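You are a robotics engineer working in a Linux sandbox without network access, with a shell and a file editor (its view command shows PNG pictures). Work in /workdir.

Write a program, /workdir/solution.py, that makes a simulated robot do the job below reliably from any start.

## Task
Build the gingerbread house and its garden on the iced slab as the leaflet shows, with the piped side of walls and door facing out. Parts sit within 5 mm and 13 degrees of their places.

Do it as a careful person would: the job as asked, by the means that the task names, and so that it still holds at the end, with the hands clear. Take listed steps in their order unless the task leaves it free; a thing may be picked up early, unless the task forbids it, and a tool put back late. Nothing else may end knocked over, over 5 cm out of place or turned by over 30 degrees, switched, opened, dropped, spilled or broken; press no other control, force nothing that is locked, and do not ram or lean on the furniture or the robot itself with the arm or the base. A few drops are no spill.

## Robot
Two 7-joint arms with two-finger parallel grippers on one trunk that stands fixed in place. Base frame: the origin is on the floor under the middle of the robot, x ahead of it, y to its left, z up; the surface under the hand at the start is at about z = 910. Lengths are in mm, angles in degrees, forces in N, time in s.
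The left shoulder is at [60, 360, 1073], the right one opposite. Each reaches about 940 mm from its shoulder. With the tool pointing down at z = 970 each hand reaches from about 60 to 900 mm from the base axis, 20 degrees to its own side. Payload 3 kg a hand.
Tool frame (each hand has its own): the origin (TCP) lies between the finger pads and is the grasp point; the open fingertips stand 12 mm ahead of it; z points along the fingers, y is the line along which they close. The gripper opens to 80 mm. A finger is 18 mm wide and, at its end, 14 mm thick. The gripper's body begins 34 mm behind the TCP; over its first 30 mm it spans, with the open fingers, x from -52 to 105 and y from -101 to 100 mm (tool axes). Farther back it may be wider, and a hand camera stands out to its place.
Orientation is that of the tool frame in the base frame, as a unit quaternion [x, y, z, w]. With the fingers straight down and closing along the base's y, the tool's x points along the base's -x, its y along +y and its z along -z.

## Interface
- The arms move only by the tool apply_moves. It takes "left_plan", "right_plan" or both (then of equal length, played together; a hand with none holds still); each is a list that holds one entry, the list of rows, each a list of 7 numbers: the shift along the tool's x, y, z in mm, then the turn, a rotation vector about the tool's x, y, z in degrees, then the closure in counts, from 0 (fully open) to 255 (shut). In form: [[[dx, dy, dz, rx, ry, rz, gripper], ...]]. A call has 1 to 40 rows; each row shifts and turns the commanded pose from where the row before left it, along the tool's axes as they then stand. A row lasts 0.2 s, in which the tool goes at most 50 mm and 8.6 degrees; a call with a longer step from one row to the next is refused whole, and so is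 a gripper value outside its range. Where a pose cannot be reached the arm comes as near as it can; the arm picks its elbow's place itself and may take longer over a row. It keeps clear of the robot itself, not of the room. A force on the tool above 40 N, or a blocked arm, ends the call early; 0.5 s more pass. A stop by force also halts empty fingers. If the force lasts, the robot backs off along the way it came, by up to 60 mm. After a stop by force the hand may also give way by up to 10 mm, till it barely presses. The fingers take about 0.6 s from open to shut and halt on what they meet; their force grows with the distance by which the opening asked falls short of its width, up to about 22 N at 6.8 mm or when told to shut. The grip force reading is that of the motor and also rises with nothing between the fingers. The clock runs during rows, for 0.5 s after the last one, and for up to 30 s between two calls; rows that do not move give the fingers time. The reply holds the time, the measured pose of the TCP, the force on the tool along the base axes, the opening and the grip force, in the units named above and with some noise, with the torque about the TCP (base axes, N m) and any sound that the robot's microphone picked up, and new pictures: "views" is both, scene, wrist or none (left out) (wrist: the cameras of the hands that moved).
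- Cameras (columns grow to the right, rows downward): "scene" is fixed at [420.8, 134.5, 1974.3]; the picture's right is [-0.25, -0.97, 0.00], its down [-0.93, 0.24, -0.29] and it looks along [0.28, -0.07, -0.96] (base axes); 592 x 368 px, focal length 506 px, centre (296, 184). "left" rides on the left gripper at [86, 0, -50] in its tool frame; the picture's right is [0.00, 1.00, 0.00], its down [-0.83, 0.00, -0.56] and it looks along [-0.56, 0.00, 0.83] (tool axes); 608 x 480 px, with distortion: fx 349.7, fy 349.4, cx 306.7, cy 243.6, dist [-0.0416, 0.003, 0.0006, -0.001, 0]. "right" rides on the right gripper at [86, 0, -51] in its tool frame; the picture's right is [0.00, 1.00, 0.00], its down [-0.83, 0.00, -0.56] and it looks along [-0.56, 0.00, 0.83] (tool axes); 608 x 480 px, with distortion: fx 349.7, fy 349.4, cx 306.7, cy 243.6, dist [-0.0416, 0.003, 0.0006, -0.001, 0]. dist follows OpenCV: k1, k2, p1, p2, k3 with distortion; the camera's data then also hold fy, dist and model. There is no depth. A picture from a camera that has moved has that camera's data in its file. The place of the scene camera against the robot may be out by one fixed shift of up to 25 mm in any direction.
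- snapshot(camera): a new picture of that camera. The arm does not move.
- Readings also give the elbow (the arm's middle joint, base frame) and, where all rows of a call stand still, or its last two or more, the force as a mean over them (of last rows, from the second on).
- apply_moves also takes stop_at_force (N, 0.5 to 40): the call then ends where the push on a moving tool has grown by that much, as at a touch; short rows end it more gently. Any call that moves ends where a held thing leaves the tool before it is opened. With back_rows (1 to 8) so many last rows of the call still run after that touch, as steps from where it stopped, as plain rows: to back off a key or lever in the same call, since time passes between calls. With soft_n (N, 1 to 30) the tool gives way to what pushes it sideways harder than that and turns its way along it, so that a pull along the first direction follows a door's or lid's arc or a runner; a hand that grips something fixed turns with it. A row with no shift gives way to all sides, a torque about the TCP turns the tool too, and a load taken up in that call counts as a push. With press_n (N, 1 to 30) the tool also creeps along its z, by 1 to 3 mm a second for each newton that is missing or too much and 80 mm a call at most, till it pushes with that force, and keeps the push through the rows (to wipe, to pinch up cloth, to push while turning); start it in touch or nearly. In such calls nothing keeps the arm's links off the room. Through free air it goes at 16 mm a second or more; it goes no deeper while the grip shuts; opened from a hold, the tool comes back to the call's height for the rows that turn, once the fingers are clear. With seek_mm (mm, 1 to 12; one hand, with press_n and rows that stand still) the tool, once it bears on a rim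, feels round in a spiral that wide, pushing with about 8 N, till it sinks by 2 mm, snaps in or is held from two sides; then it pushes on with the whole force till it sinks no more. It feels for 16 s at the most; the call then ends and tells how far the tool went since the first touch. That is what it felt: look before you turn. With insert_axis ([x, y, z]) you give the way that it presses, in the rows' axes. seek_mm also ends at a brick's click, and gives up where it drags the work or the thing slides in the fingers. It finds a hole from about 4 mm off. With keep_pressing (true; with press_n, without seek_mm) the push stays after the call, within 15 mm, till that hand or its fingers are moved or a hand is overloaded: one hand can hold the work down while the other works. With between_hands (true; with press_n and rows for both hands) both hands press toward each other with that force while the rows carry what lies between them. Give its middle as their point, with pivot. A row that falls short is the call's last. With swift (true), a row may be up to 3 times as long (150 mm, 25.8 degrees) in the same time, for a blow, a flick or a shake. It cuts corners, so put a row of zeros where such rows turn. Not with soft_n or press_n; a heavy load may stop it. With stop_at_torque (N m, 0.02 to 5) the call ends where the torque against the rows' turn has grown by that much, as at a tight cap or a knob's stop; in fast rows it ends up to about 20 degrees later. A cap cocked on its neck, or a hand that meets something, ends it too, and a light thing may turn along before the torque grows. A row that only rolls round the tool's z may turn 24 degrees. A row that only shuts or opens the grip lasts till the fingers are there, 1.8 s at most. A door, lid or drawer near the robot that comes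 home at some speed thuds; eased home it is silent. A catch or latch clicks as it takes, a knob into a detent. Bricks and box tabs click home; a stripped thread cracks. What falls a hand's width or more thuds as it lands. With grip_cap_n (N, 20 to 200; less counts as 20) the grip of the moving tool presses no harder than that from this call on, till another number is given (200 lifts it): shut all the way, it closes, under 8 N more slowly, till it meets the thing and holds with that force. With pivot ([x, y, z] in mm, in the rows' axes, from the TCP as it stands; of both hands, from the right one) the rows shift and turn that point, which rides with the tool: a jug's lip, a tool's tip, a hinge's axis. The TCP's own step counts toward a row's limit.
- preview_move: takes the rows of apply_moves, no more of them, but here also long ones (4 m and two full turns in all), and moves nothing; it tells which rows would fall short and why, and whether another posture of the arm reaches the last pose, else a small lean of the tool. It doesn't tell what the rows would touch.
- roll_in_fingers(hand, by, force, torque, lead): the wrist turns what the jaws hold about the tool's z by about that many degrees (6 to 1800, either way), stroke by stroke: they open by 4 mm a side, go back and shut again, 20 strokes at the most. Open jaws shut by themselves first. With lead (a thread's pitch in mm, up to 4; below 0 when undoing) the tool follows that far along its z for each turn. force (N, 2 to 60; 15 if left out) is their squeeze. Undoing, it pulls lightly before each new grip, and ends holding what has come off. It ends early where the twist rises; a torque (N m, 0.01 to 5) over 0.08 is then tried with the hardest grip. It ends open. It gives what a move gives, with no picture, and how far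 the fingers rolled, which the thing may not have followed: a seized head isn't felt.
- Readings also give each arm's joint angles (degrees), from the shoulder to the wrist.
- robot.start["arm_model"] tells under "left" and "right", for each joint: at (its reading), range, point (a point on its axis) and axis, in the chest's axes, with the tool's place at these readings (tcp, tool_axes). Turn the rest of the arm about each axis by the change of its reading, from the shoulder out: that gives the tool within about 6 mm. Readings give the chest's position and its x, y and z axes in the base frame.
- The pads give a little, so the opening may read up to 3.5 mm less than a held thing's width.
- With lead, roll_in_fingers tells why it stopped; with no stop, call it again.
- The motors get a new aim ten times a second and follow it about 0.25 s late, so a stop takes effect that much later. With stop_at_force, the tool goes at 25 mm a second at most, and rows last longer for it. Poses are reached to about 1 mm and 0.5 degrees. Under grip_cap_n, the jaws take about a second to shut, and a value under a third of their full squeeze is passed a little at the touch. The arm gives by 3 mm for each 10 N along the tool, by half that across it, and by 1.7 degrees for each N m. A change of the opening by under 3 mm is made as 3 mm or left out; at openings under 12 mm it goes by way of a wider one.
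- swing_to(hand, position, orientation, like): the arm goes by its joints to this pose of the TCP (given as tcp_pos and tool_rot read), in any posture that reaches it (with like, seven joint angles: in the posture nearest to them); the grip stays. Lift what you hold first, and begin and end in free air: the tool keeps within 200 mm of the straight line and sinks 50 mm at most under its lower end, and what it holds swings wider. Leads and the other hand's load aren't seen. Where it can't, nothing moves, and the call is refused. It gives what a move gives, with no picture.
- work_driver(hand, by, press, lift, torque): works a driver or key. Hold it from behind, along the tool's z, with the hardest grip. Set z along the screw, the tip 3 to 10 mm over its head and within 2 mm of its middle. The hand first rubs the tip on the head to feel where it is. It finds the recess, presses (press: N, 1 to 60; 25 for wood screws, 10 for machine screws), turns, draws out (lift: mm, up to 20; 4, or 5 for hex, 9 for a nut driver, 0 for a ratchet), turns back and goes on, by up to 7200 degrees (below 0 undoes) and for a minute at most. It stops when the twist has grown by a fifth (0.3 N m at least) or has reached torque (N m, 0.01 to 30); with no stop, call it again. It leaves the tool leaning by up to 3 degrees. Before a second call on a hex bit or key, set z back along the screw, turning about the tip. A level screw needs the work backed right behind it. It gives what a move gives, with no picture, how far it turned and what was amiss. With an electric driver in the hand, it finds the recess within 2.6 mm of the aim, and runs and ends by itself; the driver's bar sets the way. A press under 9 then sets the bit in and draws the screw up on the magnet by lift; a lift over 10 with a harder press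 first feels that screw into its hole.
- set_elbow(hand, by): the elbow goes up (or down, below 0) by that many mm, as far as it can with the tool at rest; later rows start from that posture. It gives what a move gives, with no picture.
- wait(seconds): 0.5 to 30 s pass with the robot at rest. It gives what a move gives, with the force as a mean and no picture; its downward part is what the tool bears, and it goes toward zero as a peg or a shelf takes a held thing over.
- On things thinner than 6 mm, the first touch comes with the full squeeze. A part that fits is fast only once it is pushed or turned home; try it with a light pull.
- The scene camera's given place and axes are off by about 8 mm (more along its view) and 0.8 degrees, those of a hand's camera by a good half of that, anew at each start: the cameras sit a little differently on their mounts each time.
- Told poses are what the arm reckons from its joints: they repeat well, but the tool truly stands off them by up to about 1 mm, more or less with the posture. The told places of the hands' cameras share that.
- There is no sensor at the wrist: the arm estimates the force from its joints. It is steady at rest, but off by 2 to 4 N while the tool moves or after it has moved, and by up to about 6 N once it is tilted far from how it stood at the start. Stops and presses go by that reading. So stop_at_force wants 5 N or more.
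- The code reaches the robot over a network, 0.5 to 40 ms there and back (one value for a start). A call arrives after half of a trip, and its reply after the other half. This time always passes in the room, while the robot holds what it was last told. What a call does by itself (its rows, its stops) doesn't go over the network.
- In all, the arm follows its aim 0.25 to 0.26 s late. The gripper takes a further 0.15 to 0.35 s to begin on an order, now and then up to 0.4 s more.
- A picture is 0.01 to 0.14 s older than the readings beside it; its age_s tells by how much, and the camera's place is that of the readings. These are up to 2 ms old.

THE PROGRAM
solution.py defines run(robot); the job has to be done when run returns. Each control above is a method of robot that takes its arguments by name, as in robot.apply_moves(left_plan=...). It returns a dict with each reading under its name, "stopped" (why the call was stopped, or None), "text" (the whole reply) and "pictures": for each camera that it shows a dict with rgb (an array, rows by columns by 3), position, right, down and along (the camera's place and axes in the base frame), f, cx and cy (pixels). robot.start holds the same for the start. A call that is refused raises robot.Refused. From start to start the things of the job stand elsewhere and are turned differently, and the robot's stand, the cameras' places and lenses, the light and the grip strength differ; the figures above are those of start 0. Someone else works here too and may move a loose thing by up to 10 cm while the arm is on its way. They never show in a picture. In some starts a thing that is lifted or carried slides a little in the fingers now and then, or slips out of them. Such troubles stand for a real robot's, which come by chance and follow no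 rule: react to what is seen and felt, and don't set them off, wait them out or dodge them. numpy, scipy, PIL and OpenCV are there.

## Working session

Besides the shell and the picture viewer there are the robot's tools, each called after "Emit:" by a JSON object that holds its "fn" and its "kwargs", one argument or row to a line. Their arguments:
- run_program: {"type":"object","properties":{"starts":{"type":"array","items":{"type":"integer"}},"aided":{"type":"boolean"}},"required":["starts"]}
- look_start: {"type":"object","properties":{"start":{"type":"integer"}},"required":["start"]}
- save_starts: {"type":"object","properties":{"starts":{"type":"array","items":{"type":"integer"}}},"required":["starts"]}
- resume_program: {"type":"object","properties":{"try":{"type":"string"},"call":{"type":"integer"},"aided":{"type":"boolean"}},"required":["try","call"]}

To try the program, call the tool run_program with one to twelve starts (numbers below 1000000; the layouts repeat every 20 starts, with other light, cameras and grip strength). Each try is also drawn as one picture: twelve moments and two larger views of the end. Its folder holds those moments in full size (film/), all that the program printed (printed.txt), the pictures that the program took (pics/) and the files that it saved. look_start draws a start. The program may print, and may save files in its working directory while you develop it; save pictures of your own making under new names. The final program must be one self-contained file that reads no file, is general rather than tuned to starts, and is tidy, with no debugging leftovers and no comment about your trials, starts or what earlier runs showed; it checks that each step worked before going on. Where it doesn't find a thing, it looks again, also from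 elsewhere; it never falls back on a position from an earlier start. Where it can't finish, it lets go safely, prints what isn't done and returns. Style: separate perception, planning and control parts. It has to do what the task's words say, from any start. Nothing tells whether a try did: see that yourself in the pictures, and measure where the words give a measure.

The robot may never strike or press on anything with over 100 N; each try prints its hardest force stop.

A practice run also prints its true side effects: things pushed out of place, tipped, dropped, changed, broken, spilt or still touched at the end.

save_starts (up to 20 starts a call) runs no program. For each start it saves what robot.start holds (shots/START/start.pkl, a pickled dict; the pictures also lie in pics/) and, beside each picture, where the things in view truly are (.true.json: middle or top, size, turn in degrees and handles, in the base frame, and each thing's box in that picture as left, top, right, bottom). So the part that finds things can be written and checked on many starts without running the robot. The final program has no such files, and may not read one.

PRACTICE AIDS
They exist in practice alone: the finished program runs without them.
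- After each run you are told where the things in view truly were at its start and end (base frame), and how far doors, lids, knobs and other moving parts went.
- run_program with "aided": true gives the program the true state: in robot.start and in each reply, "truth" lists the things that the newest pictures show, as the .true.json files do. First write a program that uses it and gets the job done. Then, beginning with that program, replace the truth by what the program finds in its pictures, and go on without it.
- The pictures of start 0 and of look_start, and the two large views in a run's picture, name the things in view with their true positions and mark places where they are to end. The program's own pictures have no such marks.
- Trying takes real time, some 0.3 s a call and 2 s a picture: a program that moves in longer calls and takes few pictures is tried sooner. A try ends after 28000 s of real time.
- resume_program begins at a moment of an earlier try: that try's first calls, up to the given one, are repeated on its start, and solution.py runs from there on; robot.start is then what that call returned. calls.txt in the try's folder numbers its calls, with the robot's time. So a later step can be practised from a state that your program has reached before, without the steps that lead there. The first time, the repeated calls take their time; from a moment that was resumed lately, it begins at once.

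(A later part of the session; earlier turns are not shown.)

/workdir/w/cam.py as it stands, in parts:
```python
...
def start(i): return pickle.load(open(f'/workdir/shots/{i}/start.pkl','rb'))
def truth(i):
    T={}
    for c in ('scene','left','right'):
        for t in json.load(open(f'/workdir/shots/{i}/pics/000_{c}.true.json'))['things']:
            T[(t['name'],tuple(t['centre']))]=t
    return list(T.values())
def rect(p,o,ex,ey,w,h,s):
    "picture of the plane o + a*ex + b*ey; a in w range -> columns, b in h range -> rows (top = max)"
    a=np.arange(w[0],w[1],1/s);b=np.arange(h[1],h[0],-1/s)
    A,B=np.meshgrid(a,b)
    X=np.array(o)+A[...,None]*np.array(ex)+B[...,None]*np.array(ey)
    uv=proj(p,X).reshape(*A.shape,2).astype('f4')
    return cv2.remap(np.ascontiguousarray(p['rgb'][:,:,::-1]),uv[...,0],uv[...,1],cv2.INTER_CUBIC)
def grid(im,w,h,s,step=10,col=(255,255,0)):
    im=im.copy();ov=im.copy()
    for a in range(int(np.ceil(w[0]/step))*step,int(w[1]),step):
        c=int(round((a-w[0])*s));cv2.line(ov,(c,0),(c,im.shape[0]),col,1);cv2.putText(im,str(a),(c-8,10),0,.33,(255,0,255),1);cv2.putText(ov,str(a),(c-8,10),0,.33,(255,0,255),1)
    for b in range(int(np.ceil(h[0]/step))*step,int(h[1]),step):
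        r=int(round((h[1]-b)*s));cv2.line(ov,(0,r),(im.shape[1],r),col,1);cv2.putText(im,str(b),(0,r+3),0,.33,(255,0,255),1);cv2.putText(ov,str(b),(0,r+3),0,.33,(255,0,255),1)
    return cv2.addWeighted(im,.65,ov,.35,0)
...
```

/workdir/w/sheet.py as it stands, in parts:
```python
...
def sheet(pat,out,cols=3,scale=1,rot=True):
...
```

View /workdir/start0/pics/000_scene.png

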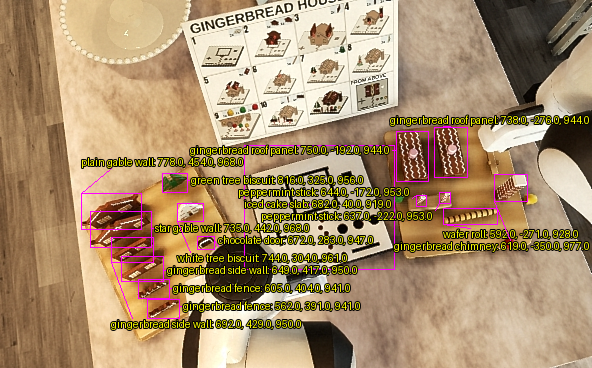

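```bash
cd /workdir; ls runs/*; ls w; ls pics; cat w/sheet.py; cat solution.py | head -80
```

```text
runs/002_start5:
pics

runs/003_start0:
calls.txt
film
film.png
pics
printed.txt
solution.py
v01_left.pkl
v02_left.pkl
v03_left.pkl
v04_left.pkl
v05_left.pkl
v06_left.pkl
v07_left.pkl
v08_left.pkl
v09_left.pkl
v10_left.pkl
v11_left.pkl
v12_left.pkl
v13_left.pkl
v14_scene.pkl
v15_right.pkl
v16_right.pkl

runs/005_start19:
calls.txt
film
film.png
pics
printed.txt
solution.py
v01_left_slab.pkl
v02_left_slab.pkl
v03_left_slab.pkl
v04_left_slab.pkl
v05_left_slab.pkl
v06_left_slab.pkl
v07_left_slab.pkl
v08_left_slab.pkl
v09_left_slab.pkl
v10_left_slabnear.pkl
v11_left_slabnear.pkl
v12_left_slabnear.pkl
v13_left_slabnear.pkl
v14_left_slabnear.pkl
v15_left_lb.pkl
v16_left_lb.pkl
v17_left_lb.pkl
v18_left_lb.pkl
v19_left_lb.pkl
v20_left_lb.pkl
v21_left_lb.pkl
v22_left_lb.pkl
v23_left_lb.pkl
v24_left_lb.pkl
v25_left_lb.pkl
v26_left_lb.pkl
v27_left_lb.pkl
v28_left_lb.pkl
v29_left_lb.pkl
v30_right_slab.pkl
v31_right_slab.pkl
v32_right_slab.pkl
v33_right_slab.pkl
v34_right_slab.pkl
v35_right_slab.pkl
v36_right_slab.pkl
v37_right_slab.pkl
v38_right_slab.pkl
v39_right_rb.pkl
v40_right_rb.pkl
v41_right_rb.pkl
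v42_right_rb.pkl
v43_right_rb.pkl
v44_right_rb.pkl

runs/006_start19:
calls.txt
film
film.png
hand0.pkl
hand1.pkl
hand2.pkl
hand3.pkl
pics
printed.txt
solution.py
v01_right_hand.pkl
v02_right_hand.pkl
v03_right_hand.pkl
v04_right_hand.pkl
v05_right_hand.pkl
v06_right_hand.pkl
v07_left_shut.pkl
v08_left_pushed.pkl
v09_right_leaf.pkl
v10_right_leaf.pkl
v11_right_leaf.pkl
v12_right_leaf.pkl

runs/007_start10:
calls.txt
film
film.png
pics
printed.txt
solution.py
v01_left_after.pkl
a.png
b.png
ba.py
ba19.pkl
base.py
cam.py
he19.pkl
lib.py
s0big.png
sc0.png
sc18.png
sc9.png
sheet.py
t1.py
import sys,glob,pickle,cv2,numpy as np
def sheet(pat,out,cols=3,scale=1,rot=True):
    fs=sorted(glob.glob(pat)) if isinstance(pat,str) else pat
    ims=[]
    for f in fs:
        im=pickle.load(open(f,'rb'))['rgb'][:,:,::-1] if f.endswith('pkl') else cv2.imread(f)
        im=cv2.rotate(im,cv2.ROTATE_180) if rot and 'scene' not in f else im.copy()
        im=cv2.resize(im,(int(608*scale),int(480*scale)),interpolation=cv2.INTER_AREA if scale<1 else cv2.INTER_CUBIC)
        cv2.putText(im,f.split('/')[-1][:-4],(4,im.shape[0]-6),0,.5,(255,0,255),1)
        ims.append(im)
    while len(ims)%cols: ims.append(np.zeros_like(ims[0]))
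    cv2.imwrite(out,np.vstack([np.hstack(ims[i:i+cols]) for i in range(0,len(ims),cols)]))
if __name__=='__main__':
    sheet(sys.argv[1],sys.argv[2],int(sys.argv[3]),float(sys.argv[4]))
import numpy as np, cv2, pickle, json
from scipy.spatial.transform import Rotation as Rot
np.set_printoptions(precision=2,suppress=True,linewidth=150)
DOWN=np.array([[-1.,0,0],[0,1,0],[0,0,-1]])
def rz(a): return Rot.from_euler('z',a,degrees=True).as_matrix()
def ry(a): return Rot.from_euler('y',a,degrees=True).as_matrix()
def rx(a): return Rot.from_euler('x',a,degrees=True).as_matrix()
CAM=np.array([86,0,-50.]);AL=np.array([-.56,0,.83])/np.hypot(.56,.83)
def reach(n,p,R):
    S=np.array([60,360 if n=='left' else -360,1073.]);z=R[:,2]
    v=p-207*z-S;al=v@z;u=v-al*z;pe=np.linalg.norm(u);u=R.T@u/pe
    q7=np.degrees(np.arctan2(u[1],-u[0]))*(-1 if n=='left' else 1)
    return np.hypot(pe-88,al),q7
def view(target,dist,yaw,off):
    "camera looks at target from dist, heading yaw, 'off' degrees from straight down"
    R=rz(yaw)@ry(-(off-34))@DOWN
    return np.array(target)-dist*(R@AL)-R@CAM,R
class H:
    def __init__(s,robot,name):
        s.r=robot;s.n=name;s.g=0;s.last=robot.start;s.sync(robot.start);s.verbose=False
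    def sync(s,rep):
        s.p=np.array(rep[s.n+'_tcp_pos'],float);s.R=Rot.from_quat(rep[s.n+'_tool_rot']).as_matrix()
    def rows(s,p,R,step=45,ang=8):
        d=p-s.p;rv=Rot.from_matrix(s.R.T@R).as_rotvec()
        n=max(1,int(np.ceil(max(np.linalg.norm(d)/step,np.degrees(np.linalg.norm(rv))/ang))))
        out=[];Rc=s.R
        for i in range(n):
            out.append([*(Rc.T@d/n),*np.degrees(rv/n),s.g]);Rc=Rc@Rot.from_rotvec(rv/n).as_matrix()
        return [[float(x) for x in r] for r in out]
    def go(s,p,R=None,step=45,hold=0,**kw):
        p=np.array(p,float);R=s.R if R is None else R
        if reach(s.n,p,R)[0]>717: print('too far',s.n,p,reach(s.n,p,R)); return None
        rows=s.rows(p,R,step)+[[0,0,0,0,0,0,s.g]]*hold
        rep=s.r.apply_moves(**{s.n+'_plan':[rows]},**kw)
        s.last=rep
        e=np.array(rep[s.n+'_tcp_pos'])-p
        er=Rot.from_matrix(Rot.from_quat(rep[s.n+'_tool_rot']).as_matrix()@R.T).as_rotvec(degrees=True)
        s.p=p;s.R=R
        if s.verbose: print(s.n,p,'err',e,er,'reach',np.array(reach(s.n,p,R)),'q',rep[s.n+'_joint angles'],'F',rep[s.n+'_wrist_force'],rep[s.n+'_finger_gap'])
        if rep['stopped'] or np.linalg.norm(e)>4:
            print('ERR',s.n,p,e.round(1),rep['stopped'],[l for l in rep['text'].split('\n') if not l.startswith(('left_','right_','chest'))]);s.sync(rep)
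        return rep
    def snap(s,tag='',cam=None):
        c=cam or s.n
        p=dict(s.r.snapshot(camera=c)['pictures'][c])
        p['tcp']=s.last[s.n+'_tcp_pos'];p['quat']=s.last[s.n+'_tool_rot'];p['q']=s.last[s.n+'_joint angles'];p['gap']=s.last[s.n+'_finger_gap']
        N[0]+=1
        pickle.dump(p,open(f'v{N[0]:02d}_{c}_{tag}.pkl','wb'))
N=[0]
def run(robot):
    L=H(robot,'left');Rr=H(robot,'right')
    def slab():
        rep=robot.snapshot(camera='scene')
        print('   slab',[(t['centre'],t['yaw']) for t in rep['truth'] if 'slab' in t['name']])
    Rr.go([450,-400,1250],DOWN)
    L.go([600,30,1100],DOWN);L.verbose=True
    x=700
    for depth in (2,4,6,8):
        L.go([x,25,960],DOWN);L.go([x,25,941],step=5,hold=3)
        L.go([x,25,939-depth],step=1,hold=3)
        L.go([x-15,25,939-depth],step=2,hold=3)
        L.go([x-30,25,939-depth],step=2,hold=3)
        L.go([x-30,25,960]);L.go([500,300,1150]);slab()
        L.go([600,30,1100],DOWN)
    L.go([560,30,1060],DOWN);L.snap('after')
    L.go([500,300,1150])
```

```bash
cd /workdir/w; python sheet.py '../runs/005_start19/v[34]*_right_rb.pkl' a.png 3 1; python sheet.py '../runs/006_start19/v*_leaf.pkl' b.png 2 1.3
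```

```text
(no output)
```

View /workdir/w/a.png

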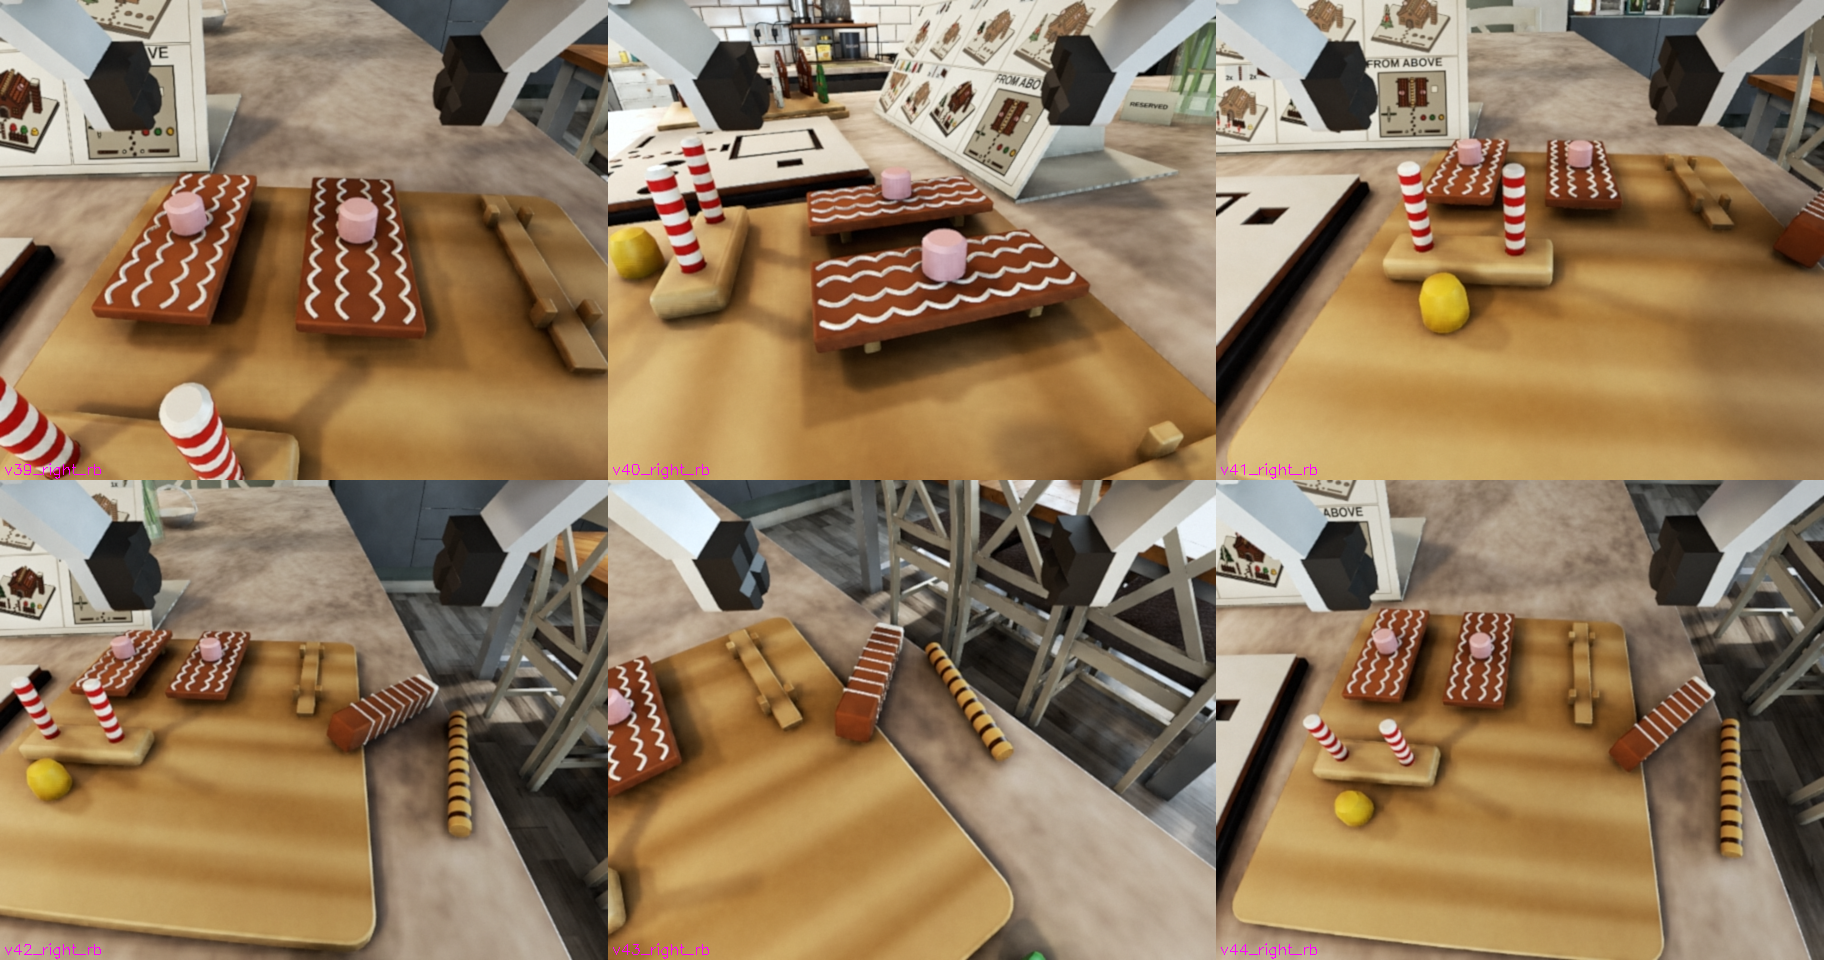

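View /workdir/w/b.png

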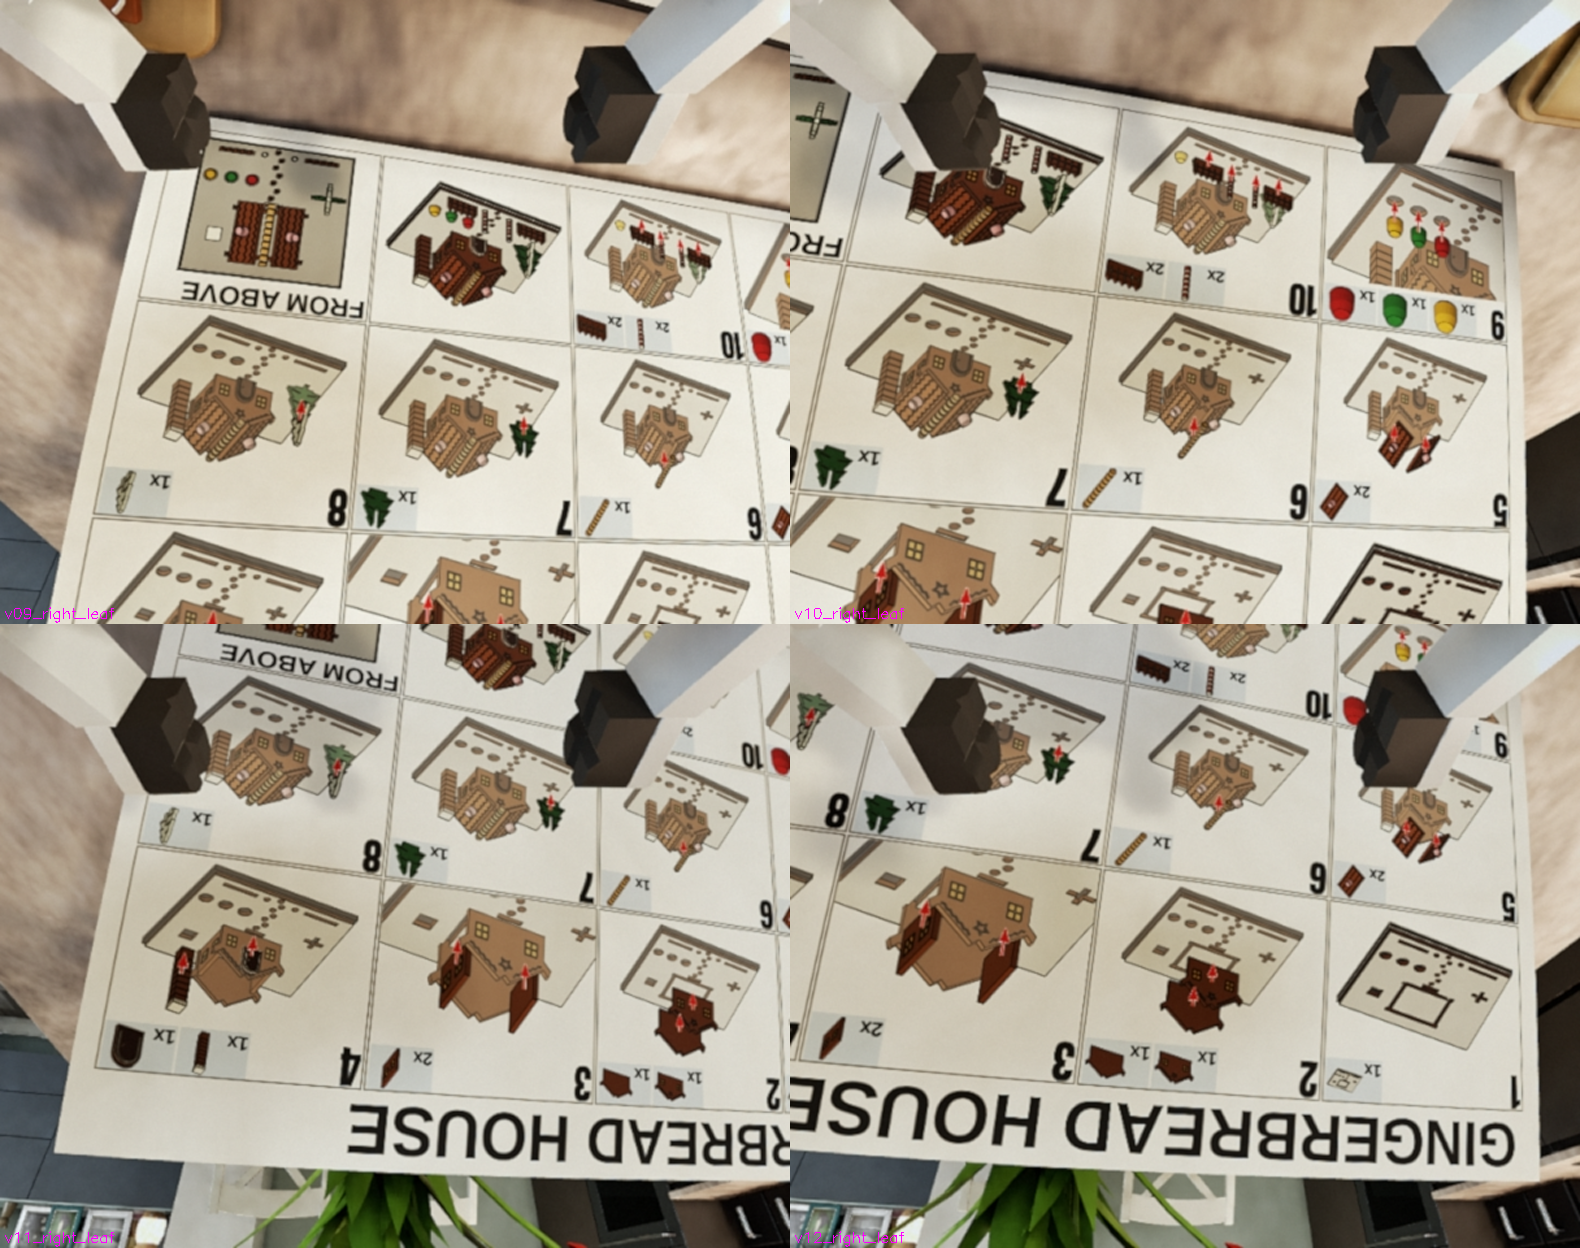

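```bash
cd /workdir/w; python - <<'E'
from sheet import sheet
import glob
f=sorted(glob.glob('../runs/005_start19/v*.pkl'))
sheet([f[i] for i in (0,2,4,6,14,16,18,20,24)],'a.png',3,1)
E
```

```text
(no output)
```

View /workdir/w/a.png

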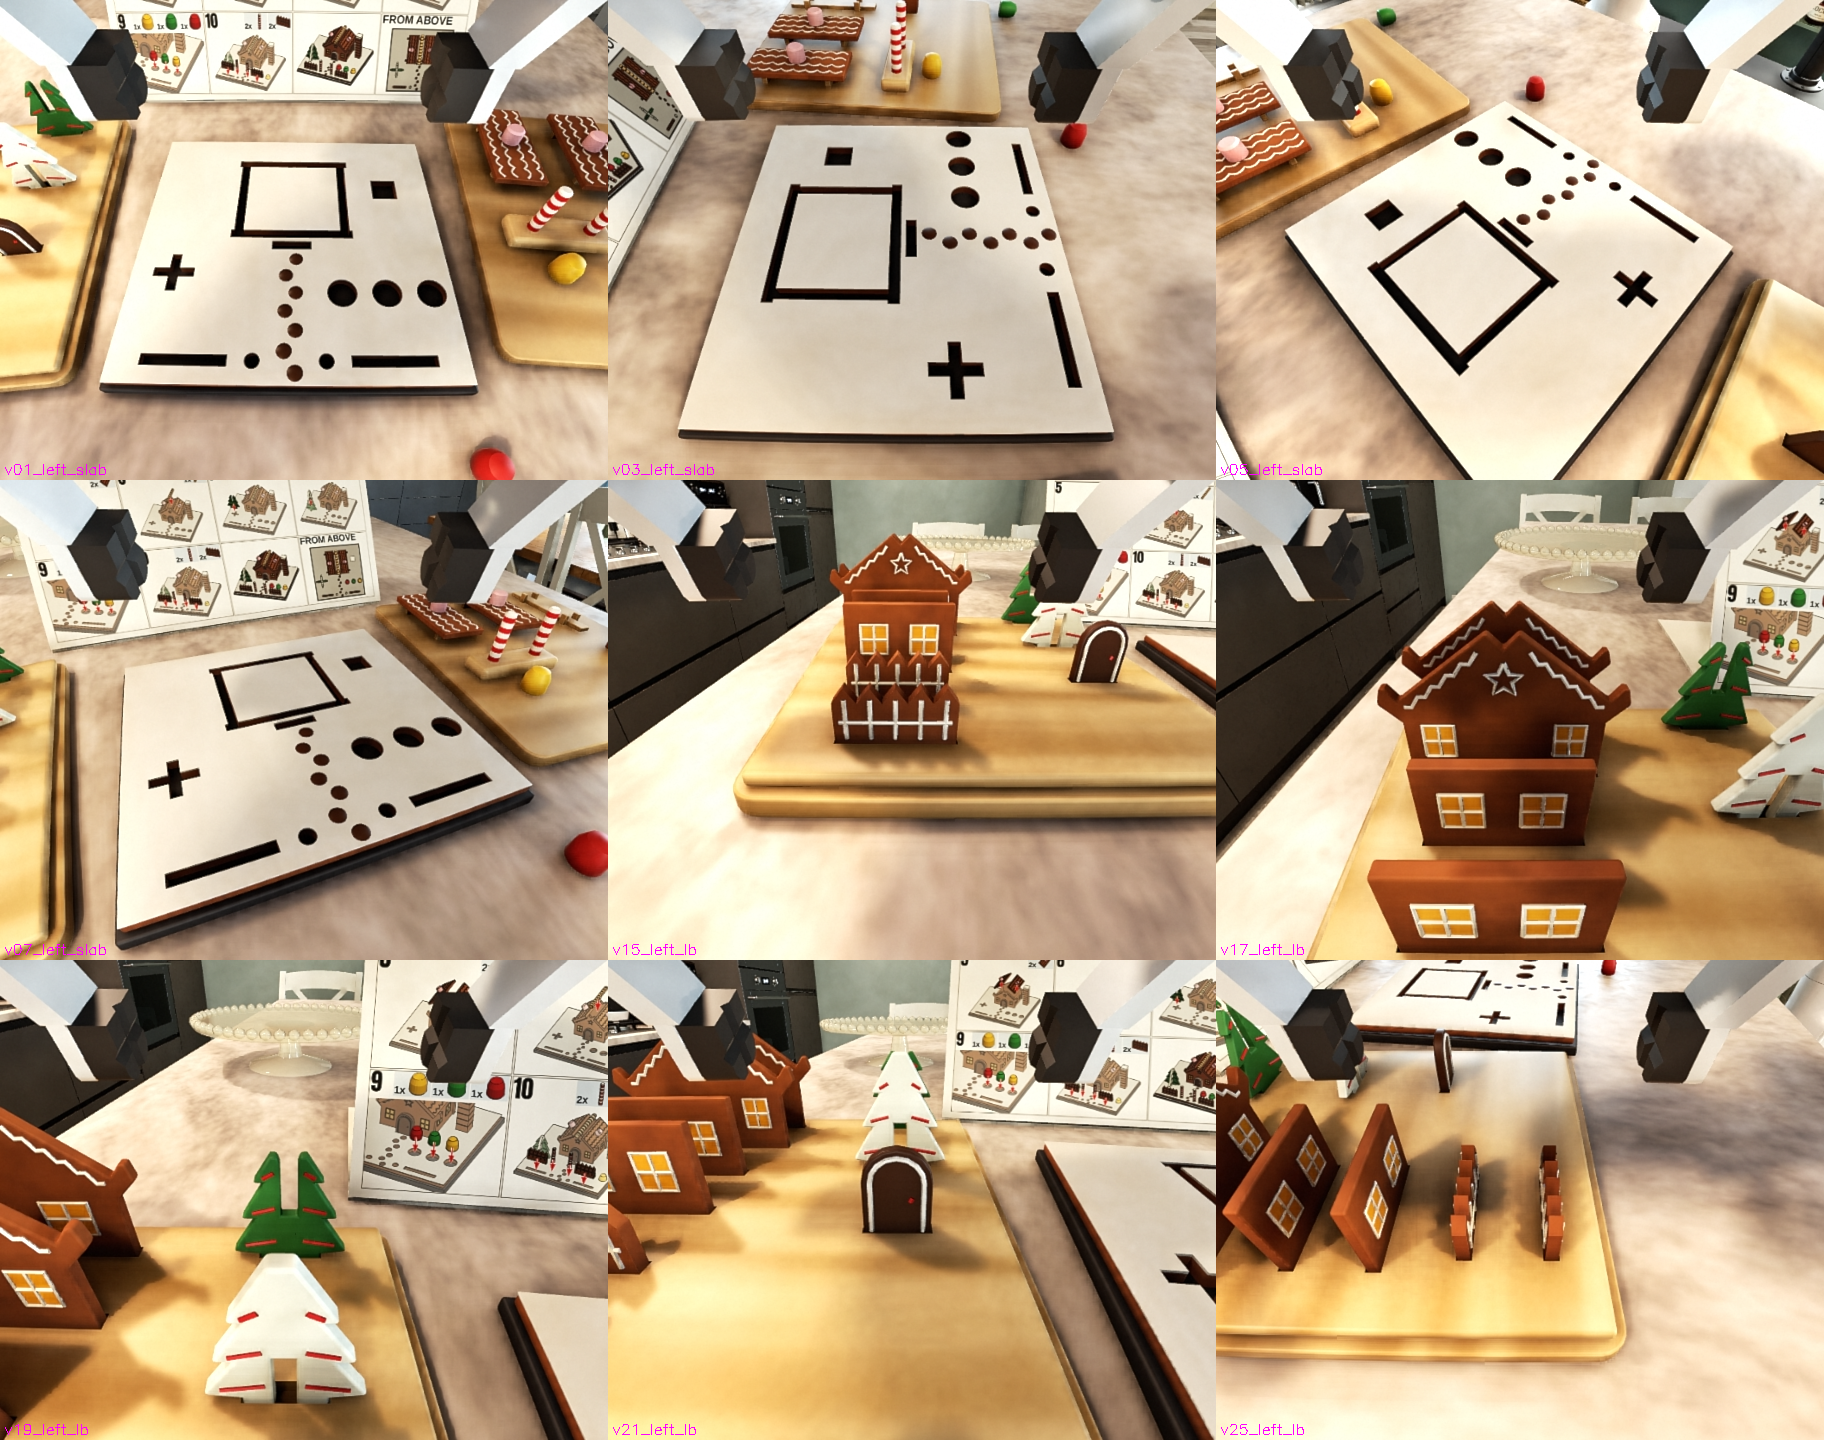

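```bash
cd /workdir/w; python - <<'E'
from cam import *
np.set_printoptions(precision=2,suppress=True,linewidth=170)
s=start(3)
print([k for k in s])
print(json.dumps(s['arm_model']['left'],default=lambda a:np.array(a).tolist()))
print(s['text'][:900])
for i in range(20):
    s=start(i);print(i,s['chest position'],s['chest axes'][0],s['left_tcp_pos'],s['right_tcp_pos'],s['left_tool_rot'],s['right_tool_rot'],s['left_finger_gap'])
E
head -30 ../runs/007_start10/calls.txt; grep -m5 ERR ../runs/*/printed.txt | cut -c1-700
```

```text
['stopped', 'text', 't', 'left_tcp_pos', 'left_tool_rot', 'left_wrist_force', 'left_ft_torque', 'left_finger_gap', 'left_finger_force', 'left_joint angles', 'left_elbow', 'right_tcp_pos', 'right_tool_rot', 'right_wrist_force', 'right_ft_torque', 'right_finger_gap', 'right_finger_force', 'right_joint angles', 'right_elbow', 'chest position', 'chest axes', 'pictures', 'arm_model']
{"at": [19.96, 8.11, 5.51, 85.73, -0.78, 86.17, 25.47], "range": [[-164.0, 164.0], [-99.0, 99.0], [-164.0, 164.0], [6.0, 174.0], [-164.0, 164.0], [-33.0, 179.0], [-209.0, 119.0]], "point": [[60.0, 360.0, 0.0], [60.0, 360.0, 0.0], [101.9, 344.8, 312.8], [175.6, 309.6, 301.3], [527.0, 143.5, 358.1], [527.0, 143.5, 358.1], [606.4, 105.6, 251.1]], "axis": [[0.0, 0.0, -1.0], [0.3414, 0.9399, 0.0], [-0.1326, 0.0482, -0.99], [0.4291, 0.9031, -0.0135], [-0.9008, 0.429, 0.0664], [0.43, 0.9028, 0.0], [-0.0003, 0.0002, 1.0]], "slides": [false, false, false, false, false, false, false], "tcp": [606.5, 105.6, 151.1], "tool_axes": [[-1.0, -0.0001, -0.0003], [-0.0001, 1.0, -0.0002], [0.0003, -0.0002, -1.0]]}
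t: 0.0
left_tcp_pos: [606.5, 105.6, 1224.0]
left_tool_rot: [0.0, 1.0, 0.0, 0.0]
left_wrist_force: [0.0, 0.0, 0.0]
left_ft_torque: [0.0, 0.0, 0.0]
left_finger_gap: 80.0
left_finger_force: 0.0
left_joint angles: [20.0, 8.1, 5.5, 85.7, -0.8, 86.2, 25.5]
left_elbow: [176.1, 310.3, 1373.9]
right_tcp_pos: [435.1, -343.7, 1165.8]
right_tool_rot: [0.0, 1.0, 0.0, 0.0]
right_wrist_force: [0.0, 0.0, 0.0]
right_ft_torque: [0.0, 0.0, 0.0]
right_finger_gap: 80.0
right_finger_force: 0.0
right_joint angles: [2.1, -33.4, 0.3, 136.9, 0.2, 76.5, 2.3]
right_elbow: [-45.1, -363.1, 1382.0]
chest position: [0.1, -0.0, 1073.0]
chest axes: [[1.0, 0.0, 0.0], [0.0, 1.0, 0.0], [0.0, 0.0, 1.0]]
0 [0.1, 0.0, 1073.1] [1.0, -0.0002, 0.0] [508.6, 180.4, 1182.5] [633.7, -283.5, 1251.2] [0.001, 1.0, 0.0, -0.001] [0.001, 1.0, 0.0, 0.001] 80.1
1 [-0.1, 0.0, 1072.9] [1.0, 0.0, 0.0] [558.9, 33.1, 1237.0] [464.2, -322.0, 1199.9] [0.0, 1.0, -0.001, 0.0] [0.0, 1.0, 0.0, 0.0] 79.9
2 [-0.0, -0.1, 1072.9] [1.0, 0.0, 0.0] [516.9, 43.1, 1259.5] [405.5, -350.7, 1193.5] [0.0, 1.0, 0.0, 0.0] [0.001, 1.0, 0.0, 0.0] 80.2
3 [0.1, -0.0, 1073.0] [1.0, 0.0, 0.0] [606.5, 105.6, 1224.0] [435.1, -343.7, 1165.8] [0.0, 1.0, 0.0, 0.0] [0.0, 1.0, 0.0, 0.0] 80.0
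4 [0.2, -0.1, 1072.9] [1.0, -0.0002, 0.0] [535.0, 217.2, 1216.5] [579.3, -261.7, 1176.6] [0.0, 1.0, 0.0, 0.0] [0.0, 1.0, 0.0, 0.0] 79.9
5 [0.1, -0.1, 1072.9] [1.0, -0.0002, 0.0] [556.8, 159.1, 1172.4] [540.9, -247.2, 1196.3] [0.0, 1.0, 0.001, 0.0] [0.0, 1.0, 0.0, 0.0] 80.0
6 [0.0, -0.3, 1073.0] [1.0, -0.0002, 0.0] [472.4, 110.7, 1257.3] [499.0, -271.1, 1200.5] [-0.001, 1.0, 0.0, 0.0] [0.0, 1.0, 0.0, 0.0] 80.0
7 [-0.0, 0.1, 1073.0] [1.0, -0.0002, 0.0] [601.9, 244.5, 1187.0] [644.4, -270.0, 1192.3] [0.0, 1.0, 0.0, 0.0] [0.0, 1.0, 0.0, 0.0] 79.9
8 [0.1, 0.0, 1073.0] [1.0, -0.0002, 0.0] [653.5, 176.3, 1211.9] [500.3, -271.7, 1194.4] [0.0, 1.0, 0.0, 0.0] [0.0, 1.0, 0.0, 0.0] 80.0
9 [-0.0, -0.0, 1073.0] [1.0, 0.0, 0.0] [597.2, 241.4, 1169.3] [569.5, -316.9, 1208.4] [0.0, 1.0, 0.0, 0.0] [0.001, 1.0, 0.0, -0.001] 80.0
10 [-0.2, -0.1, 1073.1] [1.0, -0.0002, 0.0] [619.6, 192.1, 1238.2] [516.4, -273.5, 1171.4] [0.0, 1.0, 0.0, 0.0] [0.001, 1.0, 0.001, 0.0] 80.0
11 [-0.1, -0.0, 1073.1] [1.0, -0.0002, 0.0] [595.4, 314.3, 1188.3] [488.6, -194.3, 1213.0] [0.001, 1.0, 0.0, 0.001] [0.0, 1.0, 0.0, 0.0] 80.1
12 [-0.0, -0.2, 1072.9] [1.0, -0.0002, 0.0] [665.3, 214.7, 1150.0] [632.5, -298.2, 1203.9] [-0.001, 1.0, 0.0, 0.0] [0.0, 1.0, 0.0, 0.0] 79.9
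13 [-0.1, 0.1, 1072.8] [1.0, -0.0002, 0.0] [597.0, 287.6, 1240.5] [498.8, -169.9, 1184.7] [0.0, 1.0, 0.0, 0.0] [0.0, 1.0, 0.0, 0.001] 79.9
14 [-0.0, -0.2, 1073.0] [1.0, -0.0002, 0.0] [525.3, 197.7, 1167.2] [478.6, -250.4, 1160.0] [0.0, 1.0, 0.0, 0.0] [0.0, 1.0, 0.0, -0.001] 80.0
15 [-0.0, 0.1, 1072.9] [1.0, 0.0, 0.0] [520.9, 83.7, 1218.5] [549.7, -421.8, 1254.0] [0.0, 1.0, 0.0, 0.0] [0.0, 1.0, 0.0, 0.0] 80.1
16 [0.0, 0.0, 1072.8] [1.0, -0.0002, 0.0] [549.4, 208.5, 1195.7] [479.7, -262.4, 1247.5] [0.0, 1.0, 0.0, 0.0] [0.0, 1.0, 0.0, 0.0] 79.9
17 [0.0, -0.1, 1073.0] [1.0, -0.0002, 0.0] [604.6, 172.9, 1258.5] [479.7, -214.8, 1213.1] [0.0, 1.0, 0.0, 0.0] [0.0, 1.0, 0.0, 0.0] 79.9
18 [0.1, -0.0, 1073.0] [1.0, 0.0, 0.0] [617.7, 202.9, 1152.5] [621.5, -303.7, 1240.3] [0.0, 1.0, 0.0, 0.0] [0.0, 1.0, 0.0, 0.0] 79.9
19 [0.1, 0.1, 1073.1] [1.0, 0.0, 0.0] [553.6, 84.2, 1230.0] [419.3, -312.0, 1242.7] [0.0, 1.0, 0.0, 0.0] [0.0, 1.0, -0.001, 0.001] 79.9
1 1.4 s apply_moves
2 2.9 s apply_moves
3 4.2 s apply_moves
4 6.1 s apply_moves
5 8.0 s apply_moves
6 10.8 s apply_moves
7 13.5 s apply_moves
8 14.2 s apply_moves
9 16.5 s apply_moves
10 16.6 s snapshot
11 18.5 s apply_moves
12 19.8 s apply_moves
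13 21.8 s apply_moves
14 24.1 s apply_moves
15 27.0 s apply_moves
16 30.3 s apply_moves
17 31.0 s apply_moves
18 33.4 s apply_moves
19 33.4 s snapshot
20 35.3 s apply_moves
21 36.6 s apply_moves
22 38.6 s apply_moves
23 41.3 s apply_moves
24 44.2 s apply_moves
25 47.0 s apply_moves
26 47.7 s apply_moves
27 50.0 s apply_moves
28 50.0 s snapshot
29 52.0 s apply_moves
30 53.3 s apply_moves
../runs/003_start0/printed.txt:ERR left [ 788.20631416  -10.         1244.14062234] [-42.2  16.6   2.7] None
../runs/003_start0/printed.txt:ERR left [ 898.20631416  130.         1219.14062234] [-146.1 -116.6   24.8] None
../runs/003_start0/printed.txt:ERR left [ 898.20631416   30.         1219.14062234] [-145.3  -16.    24.2] None
../runs/003_start0/printed.txt:ERR left [ 898.20631416  -70.         1219.14062234] [-145.3   83.7   24.7] None
../runs/003_start0/printed.txt:ERR left [ 898.20631416 -150.         1219.14062234] [-144.6  163.5   22.8] None
../runs/006_start19/printed.txt:ERR right [ 819.37 -173.51 1035.85] [-11.    2.3   9.5] None ['t: 93.0', 'right hand out of reach, approached as far as the arm can: row 11 (row 11: joint 5 at its end (1 is at the shoulder); short by 15.0 mm and 5.0 degrees)', "right joints allow a turn about the tool's z of: [210.0, -150.0]"]
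../runs/007_start10/printed.txt:ERR left [700.  25. 935.] [0.1 0.4 5.3] None ['t: 24.1', "left joints allow a turn about the tool's z of: [260.0, -100.0]"]
../runs/007_start10/printed.txt:ERR left [685.  25. 935.] [4.7 1.8 5.5] None ['t: 27.0', "left joints allow a turn about the tool's z of: [260.0, -100.0]"]
../runs/007_start10/printed.txt:ERR left [670.  25. 935.] [ 2.6 -0.3  5.5] None ['t: 30.3', "left joints allow a turn about the tool's z of: [260.0, -110.0]"]
../runs/007_start10/printed.txt:ERR left [670.  25. 960.] [ -7.8  -0.6 -17.1] None ['t: 31.0', "left joints allow a turn about the tool's z of: [260.0, -90.0]"]
../runs/007_start10/printed.txt:ERR left [700.  25. 933.] [ 0.3 -1.1  7.3] None ['t: 41.3', "left joints allow a turn about the tool's z of: [260.0, -100.0]"]
```

```bash
cd /workdir/w; cat > t2.py <<'E'
from cam import *
np.set_printoptions(precision=0,suppress=True,linewidth=170)
# leaflet corners by feature matching to start 0's scene picture
sift=cv2.SIFT_create()
def feat(p,m=None):
    g=cv2.resize(cv2.cvtColor(np.ascontiguousarray(p['rgb']),cv2.COLOR_RGB2GRAY),None,fx=3,fy=3,interpolation=cv2.INTER_CUBIC)
    return sift.detectAndCompute(g,m)
ims=[]
for i in range(20):
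    p=start(i)['pictures']['scene'];T=truth(i)
    sl=[t for t in T if 'slab' in t['name']][0]
    w=(-560,560);h=(500,1200);s=.4
    im=rect(p,(0,0,912),(0,-1,0),(1,0,0),w,h,s)
    im=grid(im,w,h,s,100)
    cv2.putText(im,f"{i} {sl['centre'][:2]}",(5,270),0,.5,(0,0,255),2)
    ims.append(im)
cv2.imwrite('a.png',np.vstack([np.hstack(ims[i:i+4]) for i in range(0,20,4)]))
E
python t2.py
```

```text
(no output)
```

View /workdir/w/a.png

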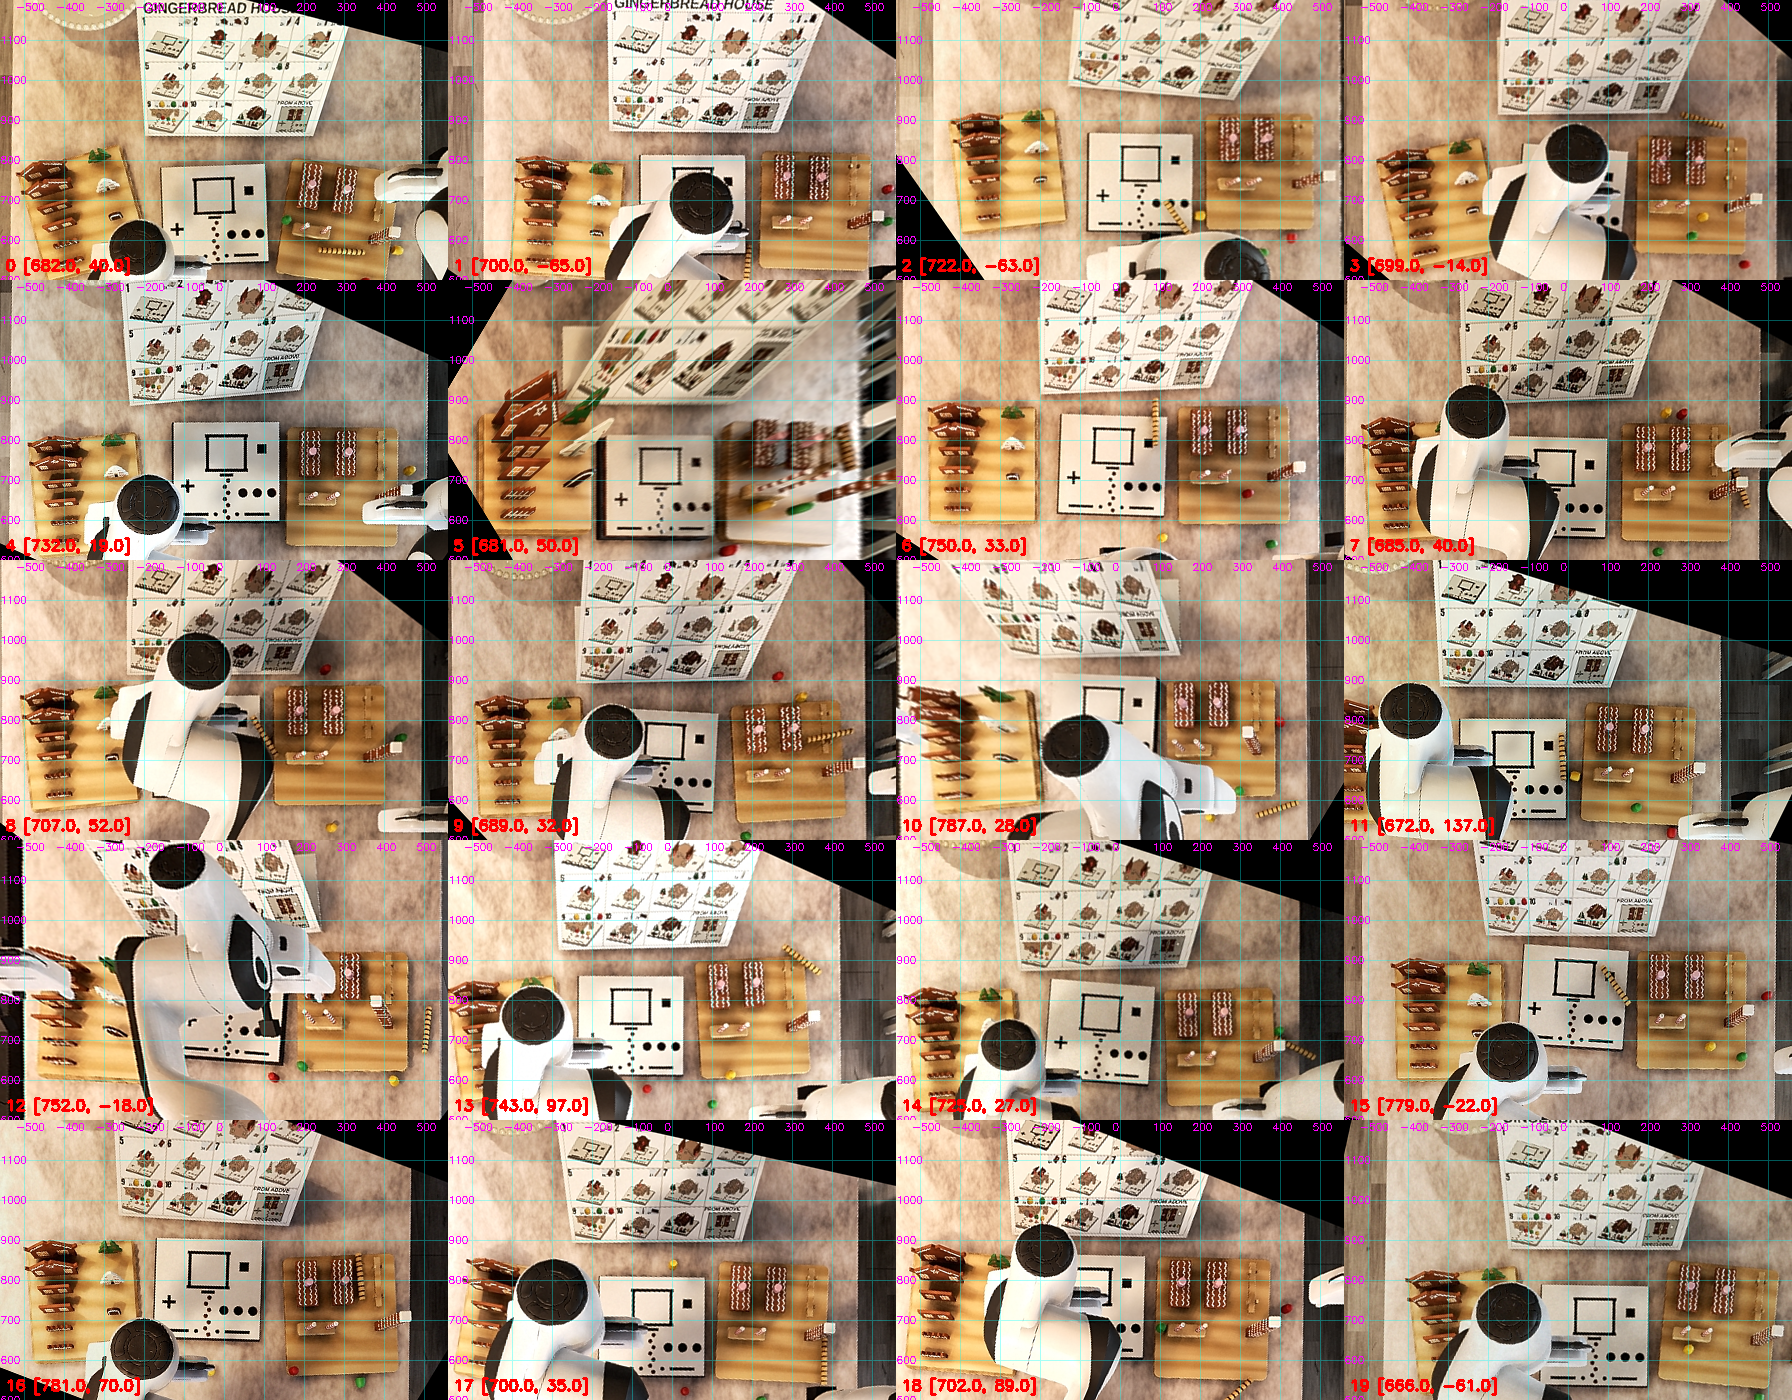

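```bash
cd /workdir/w; python - <<'E'
from sheet import sheet
sheet([f'../shots/{i}/pics/000_{c}.png' for i in (1,2,6,10,14,15,23,27,31,38) for c in ('left','right')],'a.png',5,.62)
E
```

```text
(no output)
```

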